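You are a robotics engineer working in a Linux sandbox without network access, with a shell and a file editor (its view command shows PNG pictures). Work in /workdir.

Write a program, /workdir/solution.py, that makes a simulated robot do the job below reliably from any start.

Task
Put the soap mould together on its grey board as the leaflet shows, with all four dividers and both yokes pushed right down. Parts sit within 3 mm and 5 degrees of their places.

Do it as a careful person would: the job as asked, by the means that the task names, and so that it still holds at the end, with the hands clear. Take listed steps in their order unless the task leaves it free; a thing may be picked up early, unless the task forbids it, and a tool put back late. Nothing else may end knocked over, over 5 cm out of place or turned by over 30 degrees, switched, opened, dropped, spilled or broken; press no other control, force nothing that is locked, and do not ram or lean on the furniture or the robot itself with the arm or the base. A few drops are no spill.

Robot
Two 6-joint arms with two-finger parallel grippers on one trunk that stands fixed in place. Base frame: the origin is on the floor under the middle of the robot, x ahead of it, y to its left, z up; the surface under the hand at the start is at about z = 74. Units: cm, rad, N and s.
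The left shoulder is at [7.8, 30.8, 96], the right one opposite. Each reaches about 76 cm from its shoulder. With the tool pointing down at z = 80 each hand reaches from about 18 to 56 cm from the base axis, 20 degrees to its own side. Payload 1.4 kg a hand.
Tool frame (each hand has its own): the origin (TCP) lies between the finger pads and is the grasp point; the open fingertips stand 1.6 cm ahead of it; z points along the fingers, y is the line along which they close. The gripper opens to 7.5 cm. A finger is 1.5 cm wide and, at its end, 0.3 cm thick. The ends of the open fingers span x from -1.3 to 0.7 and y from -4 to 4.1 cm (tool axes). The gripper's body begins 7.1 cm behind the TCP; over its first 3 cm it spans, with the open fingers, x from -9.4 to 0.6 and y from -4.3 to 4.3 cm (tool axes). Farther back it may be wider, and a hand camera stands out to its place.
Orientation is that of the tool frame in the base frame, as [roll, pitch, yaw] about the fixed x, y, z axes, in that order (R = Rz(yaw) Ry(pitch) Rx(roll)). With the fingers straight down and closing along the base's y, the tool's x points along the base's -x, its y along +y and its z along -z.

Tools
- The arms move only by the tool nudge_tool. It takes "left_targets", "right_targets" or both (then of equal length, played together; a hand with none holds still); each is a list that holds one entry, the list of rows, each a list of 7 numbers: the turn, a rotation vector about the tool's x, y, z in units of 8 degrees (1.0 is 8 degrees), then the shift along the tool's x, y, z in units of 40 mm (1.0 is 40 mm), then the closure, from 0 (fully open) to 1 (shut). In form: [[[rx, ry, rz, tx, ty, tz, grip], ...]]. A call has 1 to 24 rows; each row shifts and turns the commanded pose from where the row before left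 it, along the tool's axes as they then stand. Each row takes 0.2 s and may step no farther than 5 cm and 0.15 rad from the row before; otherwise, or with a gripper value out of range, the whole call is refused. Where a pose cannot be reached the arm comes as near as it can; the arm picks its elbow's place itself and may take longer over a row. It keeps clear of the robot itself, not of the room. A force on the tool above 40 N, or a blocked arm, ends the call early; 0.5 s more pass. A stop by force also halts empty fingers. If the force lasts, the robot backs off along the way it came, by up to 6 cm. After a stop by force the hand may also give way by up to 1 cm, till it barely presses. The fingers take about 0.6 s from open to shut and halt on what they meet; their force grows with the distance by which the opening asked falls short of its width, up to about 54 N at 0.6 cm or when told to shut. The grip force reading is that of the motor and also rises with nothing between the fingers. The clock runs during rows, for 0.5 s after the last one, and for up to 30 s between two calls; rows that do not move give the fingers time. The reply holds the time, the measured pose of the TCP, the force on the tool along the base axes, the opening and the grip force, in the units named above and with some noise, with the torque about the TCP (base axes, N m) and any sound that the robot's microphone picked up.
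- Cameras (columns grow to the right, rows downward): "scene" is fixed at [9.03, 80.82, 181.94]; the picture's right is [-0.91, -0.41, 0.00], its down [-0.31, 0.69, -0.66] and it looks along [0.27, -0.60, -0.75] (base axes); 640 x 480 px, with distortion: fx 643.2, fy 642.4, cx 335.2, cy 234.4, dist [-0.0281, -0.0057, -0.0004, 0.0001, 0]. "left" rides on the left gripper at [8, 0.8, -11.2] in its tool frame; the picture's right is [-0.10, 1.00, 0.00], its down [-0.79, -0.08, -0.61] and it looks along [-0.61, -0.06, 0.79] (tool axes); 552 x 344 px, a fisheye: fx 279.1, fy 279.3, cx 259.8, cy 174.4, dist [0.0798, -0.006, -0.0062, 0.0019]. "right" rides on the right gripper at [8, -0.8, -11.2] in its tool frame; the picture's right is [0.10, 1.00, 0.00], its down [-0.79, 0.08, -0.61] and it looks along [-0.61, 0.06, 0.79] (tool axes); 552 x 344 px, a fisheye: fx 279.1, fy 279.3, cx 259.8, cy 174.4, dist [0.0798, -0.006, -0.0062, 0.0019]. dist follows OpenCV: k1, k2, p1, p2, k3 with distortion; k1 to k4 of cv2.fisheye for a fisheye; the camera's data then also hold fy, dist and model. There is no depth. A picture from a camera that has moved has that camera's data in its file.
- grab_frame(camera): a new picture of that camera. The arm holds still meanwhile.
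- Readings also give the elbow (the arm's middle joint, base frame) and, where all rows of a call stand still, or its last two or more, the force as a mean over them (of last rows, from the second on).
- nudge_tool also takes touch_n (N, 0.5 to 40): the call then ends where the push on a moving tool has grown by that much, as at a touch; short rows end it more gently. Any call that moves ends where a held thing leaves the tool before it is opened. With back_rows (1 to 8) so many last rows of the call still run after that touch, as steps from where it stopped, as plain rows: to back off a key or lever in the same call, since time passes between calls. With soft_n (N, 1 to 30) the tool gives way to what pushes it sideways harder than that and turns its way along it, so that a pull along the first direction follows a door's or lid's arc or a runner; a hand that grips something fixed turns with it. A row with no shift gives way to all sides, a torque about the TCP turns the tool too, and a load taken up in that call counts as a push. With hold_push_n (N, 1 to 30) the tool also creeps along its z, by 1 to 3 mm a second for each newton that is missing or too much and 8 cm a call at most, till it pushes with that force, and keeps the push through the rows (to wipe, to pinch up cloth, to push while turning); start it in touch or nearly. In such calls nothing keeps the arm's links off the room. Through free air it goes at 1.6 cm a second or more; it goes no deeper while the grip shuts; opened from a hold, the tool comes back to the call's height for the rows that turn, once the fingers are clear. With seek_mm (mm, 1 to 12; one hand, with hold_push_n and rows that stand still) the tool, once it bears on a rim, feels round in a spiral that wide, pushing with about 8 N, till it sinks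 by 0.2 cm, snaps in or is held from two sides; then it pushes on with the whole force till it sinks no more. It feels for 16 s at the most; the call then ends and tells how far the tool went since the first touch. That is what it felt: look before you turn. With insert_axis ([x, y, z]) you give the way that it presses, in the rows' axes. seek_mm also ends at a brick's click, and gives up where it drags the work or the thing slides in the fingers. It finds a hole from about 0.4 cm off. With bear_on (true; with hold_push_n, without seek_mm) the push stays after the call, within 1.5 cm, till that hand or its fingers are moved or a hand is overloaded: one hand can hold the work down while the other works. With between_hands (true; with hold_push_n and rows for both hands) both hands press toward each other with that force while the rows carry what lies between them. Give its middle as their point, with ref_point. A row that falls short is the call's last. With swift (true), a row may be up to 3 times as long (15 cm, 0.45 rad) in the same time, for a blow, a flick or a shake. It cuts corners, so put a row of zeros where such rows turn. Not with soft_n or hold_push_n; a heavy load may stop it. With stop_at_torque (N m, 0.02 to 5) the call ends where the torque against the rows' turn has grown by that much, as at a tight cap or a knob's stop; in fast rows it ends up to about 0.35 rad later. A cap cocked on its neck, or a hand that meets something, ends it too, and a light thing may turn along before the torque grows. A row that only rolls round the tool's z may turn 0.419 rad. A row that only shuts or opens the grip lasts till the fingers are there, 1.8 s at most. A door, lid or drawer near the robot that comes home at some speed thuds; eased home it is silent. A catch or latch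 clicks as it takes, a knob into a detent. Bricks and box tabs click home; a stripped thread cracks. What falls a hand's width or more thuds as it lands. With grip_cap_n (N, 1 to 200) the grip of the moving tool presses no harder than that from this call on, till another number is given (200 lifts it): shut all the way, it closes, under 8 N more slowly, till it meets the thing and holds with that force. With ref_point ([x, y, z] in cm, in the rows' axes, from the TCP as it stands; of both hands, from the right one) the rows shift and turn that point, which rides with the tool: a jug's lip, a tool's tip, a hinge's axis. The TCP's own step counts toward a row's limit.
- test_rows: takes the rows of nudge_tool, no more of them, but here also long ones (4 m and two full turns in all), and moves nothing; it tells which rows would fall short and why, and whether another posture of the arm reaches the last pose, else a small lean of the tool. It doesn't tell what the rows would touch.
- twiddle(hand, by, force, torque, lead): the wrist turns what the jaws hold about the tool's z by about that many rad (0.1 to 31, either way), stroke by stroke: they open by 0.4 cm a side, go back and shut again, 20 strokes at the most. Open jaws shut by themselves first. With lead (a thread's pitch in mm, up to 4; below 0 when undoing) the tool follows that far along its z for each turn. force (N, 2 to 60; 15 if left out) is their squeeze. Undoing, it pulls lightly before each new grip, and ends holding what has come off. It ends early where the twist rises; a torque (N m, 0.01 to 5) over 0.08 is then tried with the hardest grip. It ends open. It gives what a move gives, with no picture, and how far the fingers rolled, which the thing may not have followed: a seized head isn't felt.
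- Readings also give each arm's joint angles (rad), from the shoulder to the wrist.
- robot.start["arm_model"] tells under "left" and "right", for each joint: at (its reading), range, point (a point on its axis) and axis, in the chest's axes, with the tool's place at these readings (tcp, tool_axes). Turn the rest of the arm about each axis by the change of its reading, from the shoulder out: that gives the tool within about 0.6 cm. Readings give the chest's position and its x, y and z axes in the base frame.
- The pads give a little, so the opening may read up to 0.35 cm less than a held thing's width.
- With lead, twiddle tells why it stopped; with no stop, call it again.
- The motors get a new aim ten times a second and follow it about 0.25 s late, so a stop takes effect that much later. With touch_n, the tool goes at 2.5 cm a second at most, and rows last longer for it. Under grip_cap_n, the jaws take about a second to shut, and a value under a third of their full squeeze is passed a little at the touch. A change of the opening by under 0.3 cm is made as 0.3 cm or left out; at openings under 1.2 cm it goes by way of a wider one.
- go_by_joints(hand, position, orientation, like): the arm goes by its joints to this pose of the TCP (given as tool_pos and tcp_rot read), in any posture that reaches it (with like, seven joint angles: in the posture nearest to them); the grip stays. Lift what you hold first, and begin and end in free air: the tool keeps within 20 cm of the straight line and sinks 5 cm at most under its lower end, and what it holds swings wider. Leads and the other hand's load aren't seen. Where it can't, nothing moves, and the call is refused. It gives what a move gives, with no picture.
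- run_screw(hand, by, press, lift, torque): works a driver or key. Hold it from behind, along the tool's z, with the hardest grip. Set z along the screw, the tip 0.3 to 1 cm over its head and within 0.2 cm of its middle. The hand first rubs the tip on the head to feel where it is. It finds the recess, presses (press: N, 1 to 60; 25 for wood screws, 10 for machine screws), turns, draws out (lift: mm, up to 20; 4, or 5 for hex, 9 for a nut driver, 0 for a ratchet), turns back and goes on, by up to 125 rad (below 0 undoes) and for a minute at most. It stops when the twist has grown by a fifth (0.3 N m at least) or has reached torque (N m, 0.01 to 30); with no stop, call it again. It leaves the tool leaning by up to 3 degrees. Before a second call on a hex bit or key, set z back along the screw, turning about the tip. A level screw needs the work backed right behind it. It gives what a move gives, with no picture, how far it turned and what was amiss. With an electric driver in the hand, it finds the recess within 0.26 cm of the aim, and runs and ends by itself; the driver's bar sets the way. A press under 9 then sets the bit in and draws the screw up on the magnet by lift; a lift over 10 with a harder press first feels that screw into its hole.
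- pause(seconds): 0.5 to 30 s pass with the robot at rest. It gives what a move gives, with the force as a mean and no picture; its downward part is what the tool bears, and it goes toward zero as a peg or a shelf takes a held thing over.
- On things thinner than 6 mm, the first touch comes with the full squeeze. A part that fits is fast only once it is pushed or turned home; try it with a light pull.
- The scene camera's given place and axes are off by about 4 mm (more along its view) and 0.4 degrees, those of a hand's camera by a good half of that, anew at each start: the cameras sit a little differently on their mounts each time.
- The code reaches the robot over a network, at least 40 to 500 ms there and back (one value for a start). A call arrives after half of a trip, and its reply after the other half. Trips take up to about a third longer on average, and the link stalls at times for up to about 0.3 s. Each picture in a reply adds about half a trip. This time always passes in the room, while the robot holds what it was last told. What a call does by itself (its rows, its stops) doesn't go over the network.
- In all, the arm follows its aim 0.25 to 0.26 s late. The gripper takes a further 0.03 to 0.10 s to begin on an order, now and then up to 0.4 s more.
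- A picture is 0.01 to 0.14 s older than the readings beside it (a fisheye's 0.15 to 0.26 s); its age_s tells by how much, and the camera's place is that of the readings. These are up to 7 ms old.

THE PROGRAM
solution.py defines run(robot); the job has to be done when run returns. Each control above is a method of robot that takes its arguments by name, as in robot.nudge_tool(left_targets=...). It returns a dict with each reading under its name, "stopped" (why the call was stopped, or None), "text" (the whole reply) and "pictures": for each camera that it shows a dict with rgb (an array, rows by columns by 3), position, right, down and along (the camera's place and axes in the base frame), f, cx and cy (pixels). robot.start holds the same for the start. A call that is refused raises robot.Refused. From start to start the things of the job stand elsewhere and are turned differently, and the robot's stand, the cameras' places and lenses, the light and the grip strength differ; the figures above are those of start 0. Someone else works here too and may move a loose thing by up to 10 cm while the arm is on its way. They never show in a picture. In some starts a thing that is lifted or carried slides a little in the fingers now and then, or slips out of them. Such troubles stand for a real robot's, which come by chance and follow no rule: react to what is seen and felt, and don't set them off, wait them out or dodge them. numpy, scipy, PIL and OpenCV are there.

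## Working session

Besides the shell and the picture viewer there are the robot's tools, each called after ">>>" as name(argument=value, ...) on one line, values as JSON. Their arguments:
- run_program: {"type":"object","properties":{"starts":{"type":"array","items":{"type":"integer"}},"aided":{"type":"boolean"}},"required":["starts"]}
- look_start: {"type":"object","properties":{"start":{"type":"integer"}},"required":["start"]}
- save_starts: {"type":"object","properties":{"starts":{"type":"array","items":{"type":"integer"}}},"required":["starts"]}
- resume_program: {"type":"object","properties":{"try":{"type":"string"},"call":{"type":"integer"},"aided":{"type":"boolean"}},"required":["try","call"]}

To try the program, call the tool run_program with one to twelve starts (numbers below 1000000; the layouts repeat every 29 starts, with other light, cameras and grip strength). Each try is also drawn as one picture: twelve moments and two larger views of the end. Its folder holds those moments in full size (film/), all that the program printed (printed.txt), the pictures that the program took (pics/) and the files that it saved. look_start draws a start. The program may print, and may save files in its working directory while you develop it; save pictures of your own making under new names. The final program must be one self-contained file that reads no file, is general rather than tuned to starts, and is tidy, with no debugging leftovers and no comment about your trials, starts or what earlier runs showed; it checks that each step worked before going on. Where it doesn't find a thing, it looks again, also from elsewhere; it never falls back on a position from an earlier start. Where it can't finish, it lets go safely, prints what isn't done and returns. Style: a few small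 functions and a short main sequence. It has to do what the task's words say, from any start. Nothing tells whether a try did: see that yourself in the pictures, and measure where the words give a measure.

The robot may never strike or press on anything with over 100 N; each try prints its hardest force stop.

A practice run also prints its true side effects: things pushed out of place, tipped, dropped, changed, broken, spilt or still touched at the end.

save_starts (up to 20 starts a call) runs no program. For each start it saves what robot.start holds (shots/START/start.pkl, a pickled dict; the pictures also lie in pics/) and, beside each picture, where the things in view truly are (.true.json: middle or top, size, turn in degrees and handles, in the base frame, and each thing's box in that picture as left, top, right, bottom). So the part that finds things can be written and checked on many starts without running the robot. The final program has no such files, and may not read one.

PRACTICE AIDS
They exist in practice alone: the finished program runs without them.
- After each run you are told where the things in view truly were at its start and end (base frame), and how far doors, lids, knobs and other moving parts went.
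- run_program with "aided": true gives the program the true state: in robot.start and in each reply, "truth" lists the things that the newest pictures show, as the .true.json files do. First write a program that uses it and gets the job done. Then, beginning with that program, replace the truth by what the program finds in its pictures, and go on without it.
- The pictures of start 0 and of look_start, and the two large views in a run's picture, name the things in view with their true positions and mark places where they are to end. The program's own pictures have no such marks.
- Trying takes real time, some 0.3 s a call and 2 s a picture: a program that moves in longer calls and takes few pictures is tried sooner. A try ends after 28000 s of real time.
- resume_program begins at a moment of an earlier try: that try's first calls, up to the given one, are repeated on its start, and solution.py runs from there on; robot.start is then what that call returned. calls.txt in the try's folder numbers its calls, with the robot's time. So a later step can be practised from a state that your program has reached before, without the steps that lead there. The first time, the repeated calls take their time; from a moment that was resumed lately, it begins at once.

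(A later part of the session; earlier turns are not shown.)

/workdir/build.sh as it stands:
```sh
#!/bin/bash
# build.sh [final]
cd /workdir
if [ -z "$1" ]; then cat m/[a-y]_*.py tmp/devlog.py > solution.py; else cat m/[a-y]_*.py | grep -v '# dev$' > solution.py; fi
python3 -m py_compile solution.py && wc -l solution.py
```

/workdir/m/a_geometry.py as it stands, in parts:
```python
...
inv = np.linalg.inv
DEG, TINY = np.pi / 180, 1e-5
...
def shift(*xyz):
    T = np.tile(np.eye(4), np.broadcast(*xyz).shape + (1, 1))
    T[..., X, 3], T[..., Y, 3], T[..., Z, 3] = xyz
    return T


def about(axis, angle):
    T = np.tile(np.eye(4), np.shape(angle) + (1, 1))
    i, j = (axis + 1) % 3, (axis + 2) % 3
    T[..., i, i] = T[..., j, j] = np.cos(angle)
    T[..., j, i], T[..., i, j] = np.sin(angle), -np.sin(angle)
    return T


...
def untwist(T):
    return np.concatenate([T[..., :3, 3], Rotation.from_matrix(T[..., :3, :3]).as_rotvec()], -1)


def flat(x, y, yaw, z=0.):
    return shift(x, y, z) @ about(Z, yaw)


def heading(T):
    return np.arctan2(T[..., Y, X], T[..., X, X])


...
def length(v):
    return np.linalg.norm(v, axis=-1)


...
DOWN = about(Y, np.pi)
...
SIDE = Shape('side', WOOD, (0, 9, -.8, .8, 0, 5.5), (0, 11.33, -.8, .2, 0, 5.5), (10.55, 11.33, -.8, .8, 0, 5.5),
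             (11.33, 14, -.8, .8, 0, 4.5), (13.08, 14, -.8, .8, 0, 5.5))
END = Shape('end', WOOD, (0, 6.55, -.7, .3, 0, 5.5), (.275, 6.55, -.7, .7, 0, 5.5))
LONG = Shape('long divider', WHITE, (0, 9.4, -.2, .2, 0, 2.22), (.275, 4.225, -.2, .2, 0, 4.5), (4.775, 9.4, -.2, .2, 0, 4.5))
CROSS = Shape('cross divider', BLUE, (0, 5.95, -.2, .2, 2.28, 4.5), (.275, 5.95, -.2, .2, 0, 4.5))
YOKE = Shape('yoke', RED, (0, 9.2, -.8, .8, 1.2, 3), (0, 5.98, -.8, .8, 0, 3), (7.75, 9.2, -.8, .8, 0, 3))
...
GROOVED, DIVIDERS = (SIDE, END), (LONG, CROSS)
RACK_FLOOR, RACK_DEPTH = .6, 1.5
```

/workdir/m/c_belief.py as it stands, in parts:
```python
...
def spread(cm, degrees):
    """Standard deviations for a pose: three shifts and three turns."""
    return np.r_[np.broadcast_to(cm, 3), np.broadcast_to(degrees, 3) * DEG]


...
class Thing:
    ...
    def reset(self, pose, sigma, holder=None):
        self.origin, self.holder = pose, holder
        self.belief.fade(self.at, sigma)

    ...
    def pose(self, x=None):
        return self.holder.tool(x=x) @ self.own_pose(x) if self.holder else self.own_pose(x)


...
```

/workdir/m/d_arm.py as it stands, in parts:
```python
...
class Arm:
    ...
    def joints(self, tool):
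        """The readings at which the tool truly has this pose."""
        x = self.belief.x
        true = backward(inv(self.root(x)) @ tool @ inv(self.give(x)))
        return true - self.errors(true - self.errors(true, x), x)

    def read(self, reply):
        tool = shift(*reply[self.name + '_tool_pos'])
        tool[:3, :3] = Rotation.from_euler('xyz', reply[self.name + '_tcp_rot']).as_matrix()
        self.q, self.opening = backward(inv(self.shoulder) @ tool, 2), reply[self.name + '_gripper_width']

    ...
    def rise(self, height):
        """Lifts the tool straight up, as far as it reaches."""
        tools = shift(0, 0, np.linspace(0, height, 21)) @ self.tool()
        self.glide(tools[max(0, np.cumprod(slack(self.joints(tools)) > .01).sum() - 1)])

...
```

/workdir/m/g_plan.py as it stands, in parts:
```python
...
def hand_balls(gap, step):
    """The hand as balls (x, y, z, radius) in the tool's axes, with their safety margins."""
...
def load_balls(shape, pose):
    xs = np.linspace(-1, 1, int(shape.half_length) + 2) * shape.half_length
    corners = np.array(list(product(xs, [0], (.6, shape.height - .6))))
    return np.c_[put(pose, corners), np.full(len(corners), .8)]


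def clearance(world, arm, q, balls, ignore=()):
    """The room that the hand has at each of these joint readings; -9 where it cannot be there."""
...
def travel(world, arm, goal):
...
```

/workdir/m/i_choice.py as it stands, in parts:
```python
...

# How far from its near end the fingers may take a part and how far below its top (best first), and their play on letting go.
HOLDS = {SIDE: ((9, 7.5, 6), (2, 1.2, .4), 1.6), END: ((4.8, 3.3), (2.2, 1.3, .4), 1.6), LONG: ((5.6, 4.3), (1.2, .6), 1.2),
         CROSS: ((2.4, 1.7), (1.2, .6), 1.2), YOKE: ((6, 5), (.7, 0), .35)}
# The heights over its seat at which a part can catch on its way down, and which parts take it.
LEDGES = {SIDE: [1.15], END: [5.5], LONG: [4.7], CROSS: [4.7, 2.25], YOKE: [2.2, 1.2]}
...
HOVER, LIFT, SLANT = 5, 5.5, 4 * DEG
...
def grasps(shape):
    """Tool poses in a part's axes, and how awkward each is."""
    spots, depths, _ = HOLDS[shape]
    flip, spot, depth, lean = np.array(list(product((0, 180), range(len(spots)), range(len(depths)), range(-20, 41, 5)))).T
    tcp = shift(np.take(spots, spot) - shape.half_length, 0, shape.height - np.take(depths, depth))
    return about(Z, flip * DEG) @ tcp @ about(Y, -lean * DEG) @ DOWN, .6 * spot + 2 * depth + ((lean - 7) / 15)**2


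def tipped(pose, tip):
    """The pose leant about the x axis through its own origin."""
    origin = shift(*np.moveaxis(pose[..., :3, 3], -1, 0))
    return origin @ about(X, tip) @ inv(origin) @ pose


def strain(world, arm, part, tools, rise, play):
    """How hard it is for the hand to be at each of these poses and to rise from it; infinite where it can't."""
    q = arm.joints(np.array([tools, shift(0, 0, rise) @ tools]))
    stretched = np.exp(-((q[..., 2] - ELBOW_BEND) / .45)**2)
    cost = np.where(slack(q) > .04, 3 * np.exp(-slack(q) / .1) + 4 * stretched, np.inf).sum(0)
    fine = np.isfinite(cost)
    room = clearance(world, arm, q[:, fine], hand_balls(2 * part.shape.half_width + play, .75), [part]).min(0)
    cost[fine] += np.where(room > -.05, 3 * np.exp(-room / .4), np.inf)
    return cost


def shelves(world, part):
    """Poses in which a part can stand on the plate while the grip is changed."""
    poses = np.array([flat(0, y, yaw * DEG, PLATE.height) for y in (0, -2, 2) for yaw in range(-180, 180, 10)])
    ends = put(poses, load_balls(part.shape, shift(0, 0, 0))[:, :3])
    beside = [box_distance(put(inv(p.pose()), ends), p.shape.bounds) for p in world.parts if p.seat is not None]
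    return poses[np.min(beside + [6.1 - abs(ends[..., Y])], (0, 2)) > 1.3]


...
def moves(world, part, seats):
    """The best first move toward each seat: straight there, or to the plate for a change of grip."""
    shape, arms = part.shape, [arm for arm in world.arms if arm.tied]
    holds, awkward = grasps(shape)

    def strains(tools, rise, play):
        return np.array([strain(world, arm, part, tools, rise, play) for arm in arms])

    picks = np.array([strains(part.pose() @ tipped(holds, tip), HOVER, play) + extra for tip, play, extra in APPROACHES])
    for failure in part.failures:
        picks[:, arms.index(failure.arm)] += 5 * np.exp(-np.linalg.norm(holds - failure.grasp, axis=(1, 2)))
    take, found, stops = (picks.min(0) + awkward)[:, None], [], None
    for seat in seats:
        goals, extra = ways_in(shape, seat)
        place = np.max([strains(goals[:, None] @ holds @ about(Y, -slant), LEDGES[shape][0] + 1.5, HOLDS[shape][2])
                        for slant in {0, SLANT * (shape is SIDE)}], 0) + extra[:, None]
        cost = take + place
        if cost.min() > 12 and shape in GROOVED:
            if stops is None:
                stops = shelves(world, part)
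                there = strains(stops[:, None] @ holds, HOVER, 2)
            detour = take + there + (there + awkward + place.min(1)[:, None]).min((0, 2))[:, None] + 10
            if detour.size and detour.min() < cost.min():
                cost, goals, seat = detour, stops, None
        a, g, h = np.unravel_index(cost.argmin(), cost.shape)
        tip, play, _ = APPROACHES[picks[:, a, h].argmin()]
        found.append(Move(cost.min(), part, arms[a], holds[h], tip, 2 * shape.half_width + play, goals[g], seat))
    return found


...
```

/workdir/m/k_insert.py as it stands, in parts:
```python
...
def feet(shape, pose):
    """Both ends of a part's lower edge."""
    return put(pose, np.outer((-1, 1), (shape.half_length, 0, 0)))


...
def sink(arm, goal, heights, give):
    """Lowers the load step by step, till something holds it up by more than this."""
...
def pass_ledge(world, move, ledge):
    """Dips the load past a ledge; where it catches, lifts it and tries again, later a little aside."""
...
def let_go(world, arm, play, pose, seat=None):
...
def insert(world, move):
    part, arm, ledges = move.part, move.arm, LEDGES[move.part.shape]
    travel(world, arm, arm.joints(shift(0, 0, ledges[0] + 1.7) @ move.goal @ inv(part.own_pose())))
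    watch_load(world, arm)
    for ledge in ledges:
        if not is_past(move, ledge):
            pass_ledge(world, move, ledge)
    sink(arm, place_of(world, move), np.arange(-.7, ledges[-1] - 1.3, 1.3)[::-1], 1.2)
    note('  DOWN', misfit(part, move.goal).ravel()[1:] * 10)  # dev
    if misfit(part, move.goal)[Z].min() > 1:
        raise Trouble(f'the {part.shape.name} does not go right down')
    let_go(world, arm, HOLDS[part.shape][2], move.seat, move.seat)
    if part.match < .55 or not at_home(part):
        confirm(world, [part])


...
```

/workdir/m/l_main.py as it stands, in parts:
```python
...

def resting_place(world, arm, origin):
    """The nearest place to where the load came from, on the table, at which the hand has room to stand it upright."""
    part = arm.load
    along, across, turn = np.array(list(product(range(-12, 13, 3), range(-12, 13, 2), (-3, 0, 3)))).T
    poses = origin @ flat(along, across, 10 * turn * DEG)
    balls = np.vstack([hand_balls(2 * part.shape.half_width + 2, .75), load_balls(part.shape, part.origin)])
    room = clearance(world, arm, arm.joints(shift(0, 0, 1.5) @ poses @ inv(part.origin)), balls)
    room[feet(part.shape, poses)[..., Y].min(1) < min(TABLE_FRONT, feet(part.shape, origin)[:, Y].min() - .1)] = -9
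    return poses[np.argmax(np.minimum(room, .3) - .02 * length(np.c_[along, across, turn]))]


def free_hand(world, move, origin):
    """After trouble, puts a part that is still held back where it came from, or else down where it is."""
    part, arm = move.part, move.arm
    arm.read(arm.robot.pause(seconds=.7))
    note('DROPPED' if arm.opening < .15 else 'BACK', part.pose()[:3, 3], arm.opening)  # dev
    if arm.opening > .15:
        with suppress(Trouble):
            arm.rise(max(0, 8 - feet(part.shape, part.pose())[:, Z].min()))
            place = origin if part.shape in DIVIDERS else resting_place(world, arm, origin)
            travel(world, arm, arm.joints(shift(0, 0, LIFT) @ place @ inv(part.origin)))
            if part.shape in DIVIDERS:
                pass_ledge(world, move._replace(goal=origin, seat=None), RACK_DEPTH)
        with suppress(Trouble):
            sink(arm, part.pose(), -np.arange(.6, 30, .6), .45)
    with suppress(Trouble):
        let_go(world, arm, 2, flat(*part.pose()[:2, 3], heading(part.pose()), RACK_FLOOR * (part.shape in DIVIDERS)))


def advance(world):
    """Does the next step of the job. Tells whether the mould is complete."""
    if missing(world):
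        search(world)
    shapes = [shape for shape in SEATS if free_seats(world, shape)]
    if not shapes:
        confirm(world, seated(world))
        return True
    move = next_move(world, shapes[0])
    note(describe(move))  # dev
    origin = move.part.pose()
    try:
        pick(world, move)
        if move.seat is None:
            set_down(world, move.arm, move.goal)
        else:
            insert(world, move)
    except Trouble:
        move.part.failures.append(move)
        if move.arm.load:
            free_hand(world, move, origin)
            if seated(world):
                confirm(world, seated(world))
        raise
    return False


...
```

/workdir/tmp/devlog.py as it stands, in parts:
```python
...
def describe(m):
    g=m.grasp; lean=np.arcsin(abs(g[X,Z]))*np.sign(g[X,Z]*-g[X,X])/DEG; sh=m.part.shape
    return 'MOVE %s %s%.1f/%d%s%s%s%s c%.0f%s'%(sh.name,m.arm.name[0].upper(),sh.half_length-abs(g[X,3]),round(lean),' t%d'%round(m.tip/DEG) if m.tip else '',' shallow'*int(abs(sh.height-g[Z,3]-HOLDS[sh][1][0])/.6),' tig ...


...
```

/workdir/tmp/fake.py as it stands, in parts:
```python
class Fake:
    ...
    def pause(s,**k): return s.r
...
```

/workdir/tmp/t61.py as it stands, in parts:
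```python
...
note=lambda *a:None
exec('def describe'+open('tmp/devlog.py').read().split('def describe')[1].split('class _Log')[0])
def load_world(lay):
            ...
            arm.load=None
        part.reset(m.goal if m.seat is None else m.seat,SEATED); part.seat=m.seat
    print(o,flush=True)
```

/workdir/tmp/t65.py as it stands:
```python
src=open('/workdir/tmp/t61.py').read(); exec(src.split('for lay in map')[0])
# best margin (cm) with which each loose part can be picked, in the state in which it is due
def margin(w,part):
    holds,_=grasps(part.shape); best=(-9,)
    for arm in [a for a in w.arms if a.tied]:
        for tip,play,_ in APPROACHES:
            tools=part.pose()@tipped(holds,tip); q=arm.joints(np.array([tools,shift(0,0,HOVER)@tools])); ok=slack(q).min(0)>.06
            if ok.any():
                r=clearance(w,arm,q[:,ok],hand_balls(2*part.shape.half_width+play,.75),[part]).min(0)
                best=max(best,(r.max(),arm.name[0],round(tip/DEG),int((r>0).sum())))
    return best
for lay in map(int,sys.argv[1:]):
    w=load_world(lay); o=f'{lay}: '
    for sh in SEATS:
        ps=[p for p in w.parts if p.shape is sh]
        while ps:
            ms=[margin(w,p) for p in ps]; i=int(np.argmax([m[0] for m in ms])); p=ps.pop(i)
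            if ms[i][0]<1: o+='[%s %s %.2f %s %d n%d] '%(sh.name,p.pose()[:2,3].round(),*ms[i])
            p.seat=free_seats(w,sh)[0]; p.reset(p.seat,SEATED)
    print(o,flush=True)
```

```bash
cd /workdir; python3 - <<'E'
s=open('tmp/t65.py').read()
s=s.replace("for lay in map","HOLDS[END]=((4.8,3.3,6.3),)+HOLDS[END][1:]; HOLDS[YOKE]=((6,5,8.5),)+HOLDS[YOKE][1:]; HOLDS[SIDE]=((9,7.5,6,12),)+HOLDS[SIDE][1:]\nfor lay in map").replace("src.split('HOLDS[END]=((4.8,3.3,6.3),)+HOLDS[END][1:]; HOLDS[YOKE]=((6,5,8.5),)+HOLDS[YOKE][1:]; HOLDS[SIDE]=((9,7.5,6,12),)+HOLDS[SIDE][1:]\nfor lay in map')","src.split('for lay in map')").replace("<1:","<1.3:")
open('tmp/t66.py','w').write(s)
E
(timeout 570 python3 tmp/t66.py 0 6 11 15  & timeout 570 python3 tmp/t66.py 18 24 25 26; wait) 2>&1 | sort -n; grep -h "MOVE yoke" runs/02*_start{40,69,127}/notes.txt runs/02[0-6]_start{11,98}/notes.txt 2>/dev/null;  grep -h "MOVE end" runs/02*_start{29,58,116}/notes.txt;
```

```text
0: [end [16. -5.] 0.82 r 0 n21] [long divider [21.  6.] 1.29 r 0 n32] [cross divider [25.  6.] 1.24 r 10 n30] [yoke [ -1. -14.] 1.29 r 0 n102] [yoke [-41.  -6.] 1.29 l 0 n68] 
6: [side [-22.  -1.] 1.04 r 0 n129] [end [ 31. -10.] 1.12 r -10 n12] [yoke [-37.   5.] 1.27 r 0 n2] 
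11: [yoke [-38.  -4.] 1.28 l 0 n17] [yoke [  3. -15.] 0.16 l 10 n4] 
15: [side [-3. 12.] 0.67 l -10 n2] [yoke [-39. -11.] 1.30 l 0 n84] 
18: [end [11. 11.] 0.56 r 0 n34] [yoke [ -8. -14.] 1.30 r 0 n71] [yoke [-36. -11.] 1.29 l 0 n78] 
24: [yoke [-35.  13.] 0.65 l 20 n17] 
25: [side [-19.  -0.] 1.22 l 0 n152] [end [ 1. 11.] 0.64 r -10 n55] [yoke [ 12. -12.] 1.28 l 0 n24] [yoke [-39.  -8.] 1.28 l 0 n78] 
26: [yoke [-32.  -3.] 1.28 l 0 n47] [yoke [ -2. -15.] 0.99 r 10 n13] 
[484] MOVE yoke L6.0/5 shallow c4
[528] MOVE yoke L6.0/20 t10 shallow c10
[546] MOVE yoke L5.0/20 t10 shallow tight c14
[355] MOVE yoke L6.0/5 shallow c4
[392] MOVE yoke L6.0/20 t10 shallow c9
[539] MOVE yoke L6.0/5 shallow c4
[581] MOVE yoke L5.0/0 shallow c7
[625] MOVE yoke L6.0/20 t10 shallow tight c10
[173] MOVE end R4.8/-5 t-10 shallow tight c22*
[224] MOVE end R4.8/10 c1
[294] MOVE end R3.3/25 t-10 shallow shallow shallow tight c15
[231] MOVE end R4.8/10 c1
[274] MOVE end R3.3/35 shallow shallow shallow tight c13
[141] MOVE end R4.8/10 c1
[177] MOVE end R3.3/35 shallow shallow shallow tight c13
[145] MOVE end R4.8/10 c1
[182] MOVE end R3.3/35 shallow shallow shallow tight c13
[153] MOVE end R4.8/10 c1
[192] MOVE end R3.3/35 shallow shallow shallow tight c13
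```

```bash
cd /workdir; python3 - <<'E'
def sub(f,a,b):
    s=open(f).read(); assert s.count(a)==1,(f,a,s.count(a)); open(f,'w').write(s.replace(a,b))
s=open('m/i_choice.py').read()
a=s.index('# How far from its near end'); b=s.index('# The heights over its seat')
s=s[:a]+'''# How far from its near end and how far below its top the fingers may take a part, each with its awkwardness.
SPOTS = {SIDE: {9: 0, 7.5: .6, 6: 1.2}, END: {4.8: 0, 3.3: .6, 6.2: 5}, LONG: {5.6: 0, 4.3: .6},
         CROSS: {2.4: 0, 1.7: .6}, YOKE: {6: 0, 5: .6}}
DEPTHS = {SIDE: {2: 0, 1.2: 2, .4: 4}, END: {2.2: 0, 1.3: 2, .4: 4}, LONG: {1.2: 0, .6: 2},
          CROSS: {1.2: 0, .6: 2}, YOKE: {.7: 0, 0: 2}}
RELEASE = {SIDE: 1.6, END: 1.6, LONG: 1.2, CROSS: 1.2, YOKE: .35}  # the play between the fingers on letting go
'''+s[b:]
a=s.index("    spots, depths, _ = HOLDS[shape]"); b=s.index("def tipped")
s=s[:a]+'''    flip, (spot, aside), (depth, shallow), lean = [np.array(column).T for column in zip(
        *product((0, 180), SPOTS[shape].items(), DEPTHS[shape].items(), range(-20, 41, 5)))]
    tcp = shift(spot - shape.half_length, 0, shape.height - depth)
    return about(Z, flip * DEG) @ tcp @ about(Y, -lean * DEG) @ DOWN, aside + shallow + ((lean - 7) / 15)**2


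'''+s[b:]
s=s.replace("HOLDS[shape][2]","RELEASE[shape]")
s=s.replace("np.where(room > -.05, 3 * np.exp(-room / .4), np.inf)","np.where(room > -.5, 3 * np.exp(-room / .4) + 20 * (room < -.05), np.inf)")
open('m/i_choice.py','w').write(s)
sub('m/k_insert.py',"HOLDS[part.shape][2]","RELEASE[part.shape]")
sub('tmp/devlog.py',"HOLDS[sh][1][0]","max(DEPTHS[sh])")
E
grep -n HOLDS m/*.py; python3 - <<'E'
s=open('/workdir/tmp/t61.py').read()
s=s.replace("        part.reset(m.goal if","        if m.cost>6.5: o+='<%s> '%describe(m)[5:]\n        part.reset(m.goal if")
open('/workdir/tmp/t61.py','w').write(s)
E
(timeout 570 python3 tmp/t61.py 0 6 8 9 10 11 12  & timeout 570 python3 tmp/t61.py 13 15 18 25 26 22; wait) 2>&1 | sort -n
```

```text
0: <side L6.0/35 in7 c13> [side R9.0/20 t-10 c4 d -0 2 -0 room -9.00>0.67] [end R3.3/35 shallow shallow shallow tight c13 d 3 4 -30 room -0.21>0.96] <end R3.3/35 shallow shallow shallow tight c13> 
6: [end R4.8/20 t-10 c4 d -6 4 30 room -2.75>-0.02] [end R6.2/-10 t-10 tight c11 d 0 2 0 room -2.04>1.30] <end R6.2/-10 t-10 tight c11> <yoke R6.0/40 t10 shallow c11> 
8: 
9: <end R4.8/-10 t-20 c11> [end R3.3/20 t10 c6 d 0 -2 -0 room -1.74>0.46] 
10: [end R4.8/30 t-10 shallow c7 d 0 2 30 room -1.98>0.50] <end R4.8/30 t-10 shallow c7> 
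11: [side L9.0/0 c1 d 0 0 -30 room -0.67>1.30] <yoke L6.0/25 t10 shallow c10> 
12: [end R4.8/10 t-20 c4 d 3 10 -30 room -2.48>0.63] 
13: <side L6.0/40 shallow tight in5 c17> 
15: [side R9.0/10 t-20 shallow tight c8 d -9 -2 -0 room -3.15>-0.40] <side R9.0/10 t-20 shallow tight c8> 
18: [end R3.3/30 c8 d -0 2 0 room 0.03>0.16] <end R3.3/30 c8> 
22: [end R4.8/5 t-20 c4 d -6 4 0 room -2.51>0.38] 
25: <side L6.0/25 c7> [end R4.8/10 t-10 shallow shallow shallow tight c16 d -12 2 -0 room -9.00>-0.21] <end R4.8/10 t-10 shallow shallow shallow tight c16> 
26: [side L7.5/0 c3 d -6 -10 0 room -0.10>0.31] [side R9.0/5 c1 d 0 2 -0 room 0.09>0.43] [end R4.8/5 t10 c2 d -0 -2 0 room -0.28>1.23] [end R4.8/10 t10 c3 d 6 -4 -30 room -1.26>1.06] [yoke R6.0/-5 t10 shallow c7 d 3 -0 -0 room -1.02>0.70] <yoke R6.0/-5 t10 shallow c7> 
```

```bash
cd /workdir; python3 - <<'E'
s=open('m/l_main.py').read()
a=s.index('def resting_place'); b=s.index('def advance')
s=s[:a]+'''def resting_place(world, arm, origin):
    """The nearest place to where the load came from at which the hand has room to stand it upright."""
    part = arm.load
    poses = origin @ flat(*np.array(list(product(range(-9, 10, 3), range(-10, 11, 2), (-.5, 0, .5)))).T)
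    poses = poses[feet(part.shape, poses)[..., Y].min(1) > min(TABLE_FRONT, feet(part.shape, origin)[:, Y].min() - .1)]
    poses = np.vstack([poses, shelves(world, part)])
    balls = np.vstack([hand_balls(2 * part.shape.half_width + 2, .75), load_balls(part.shape, part.origin)])
    room = clearance(world, arm, arm.joints(shift(0, 0, 1.5) @ poses @ inv(part.origin)), balls)
    return poses[np.argmax(np.minimum(room, .3) - length(untwist(inv(origin) @ poses) / spread(80, 800)))]


def free_hand(world, move, place):
    """After trouble, puts a part that is still held back in the place that it came from, or else down where it is."""
    part, arm = move.part, move.arm
    arm.read(arm.robot.pause(seconds=.7))
    note('DROPPED' if arm.opening < .15 else 'BACK', part.pose()[:3, 3], arm.opening)  # dev
    if arm.opening > .15:
        with suppress(Trouble):
            arm.rise(max(0, 8 - feet(part.shape, part.pose())[:, Z].min()))
            place = place if part.shape in DIVIDERS else resting_place(world, arm, place)
            travel(world, arm, arm.joints(shift(0, 0, LIFT) @ place @ inv(part.origin)))
            if part.shape in DIVIDERS:
                pass_ledge(world, move._replace(goal=place, seat=None), RACK_DEPTH)
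        with suppress(Trouble):
            sink(arm, part.pose(), -np.arange(.6, 30, .6), .45)
    with suppress(Trouble):
        let_go(world, arm, 2, flat(*part.pose()[:2, 3], heading(part.pose()), place[Z, 3]))


'''+s[b:]
open('m/l_main.py','w').write(s)
E
(timeout 570 python3 tmp/t61.py 3 6 10 12 24 & timeout 570 python3 tmp/t61.py 15 18 25 26 ; wait) 2>&1 | sort -n
```

```text
3: [yoke L6.0/5 t-20 shallow c7 d -3 4 -0 room -2.79>1.01] <yoke L6.0/5 t-20 shallow c7> 
6: [end R4.8/20 t-10 c4 d -6 4 29 room -2.75>0.07] [end R6.2/-10 t-10 tight c11 d 0 2 0 room -2.04>1.30] <end R6.2/-10 t-10 tight c11> <yoke R6.0/40 t10 shallow c11> 
10: [end R4.8/30 t-10 shallow c7 d 0 2 29 room -1.98>0.45] <end R4.8/30 t-10 shallow c7> 
12: [end R4.8/10 t-20 c4 d 3 10 -29 room -2.48>0.62] 
15: [side R9.0/10 t-20 shallow tight c8 d -4 9 -4 room -3.15>1.30] <side R9.0/10 t-20 shallow tight c8> 
18: [end R3.3/30 c8 d -0 2 0 room 0.03>0.16] <end R3.3/30 c8> 
24: <side L6.0/35 in7 c13> [end R4.8/0 t-10 c3 d 0 2 0 room -0.20>0.99] [yoke L6.0/20 t20 shallow c9 d 0 -4 0 room -2.04>1.29] <yoke L6.0/20 t20 shallow c9> 
25: <side L6.0/25 c7> [end R4.8/10 t-10 shallow shallow shallow tight c16 d 2 9 1 room -9.00>1.30] <end R4.8/10 t-10 shallow shallow shallow tight c16> 
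26: [side L7.5/0 c3 d -6 -10 0 room -0.10>0.31] [side R9.0/5 c1 d 0 2 -0 room 0.09>0.43] [end R4.8/5 t10 c2 d -0 -2 0 room -0.28>1.23] [end R4.8/10 t10 c3 d 6 -4 -29 room -1.26>0.92] [yoke R6.0/-5 t10 shallow c7 d 3 -0 -0 room -1.02>0.70] <yoke R6.0/-5 t10 shallow c7> 
```

```bash
cd /workdir; ./build.sh; python3 -m pyflakes solution.py 2>&1 | head
```

```text
1544 solution.py
python3.13: No module named pyflakes
```

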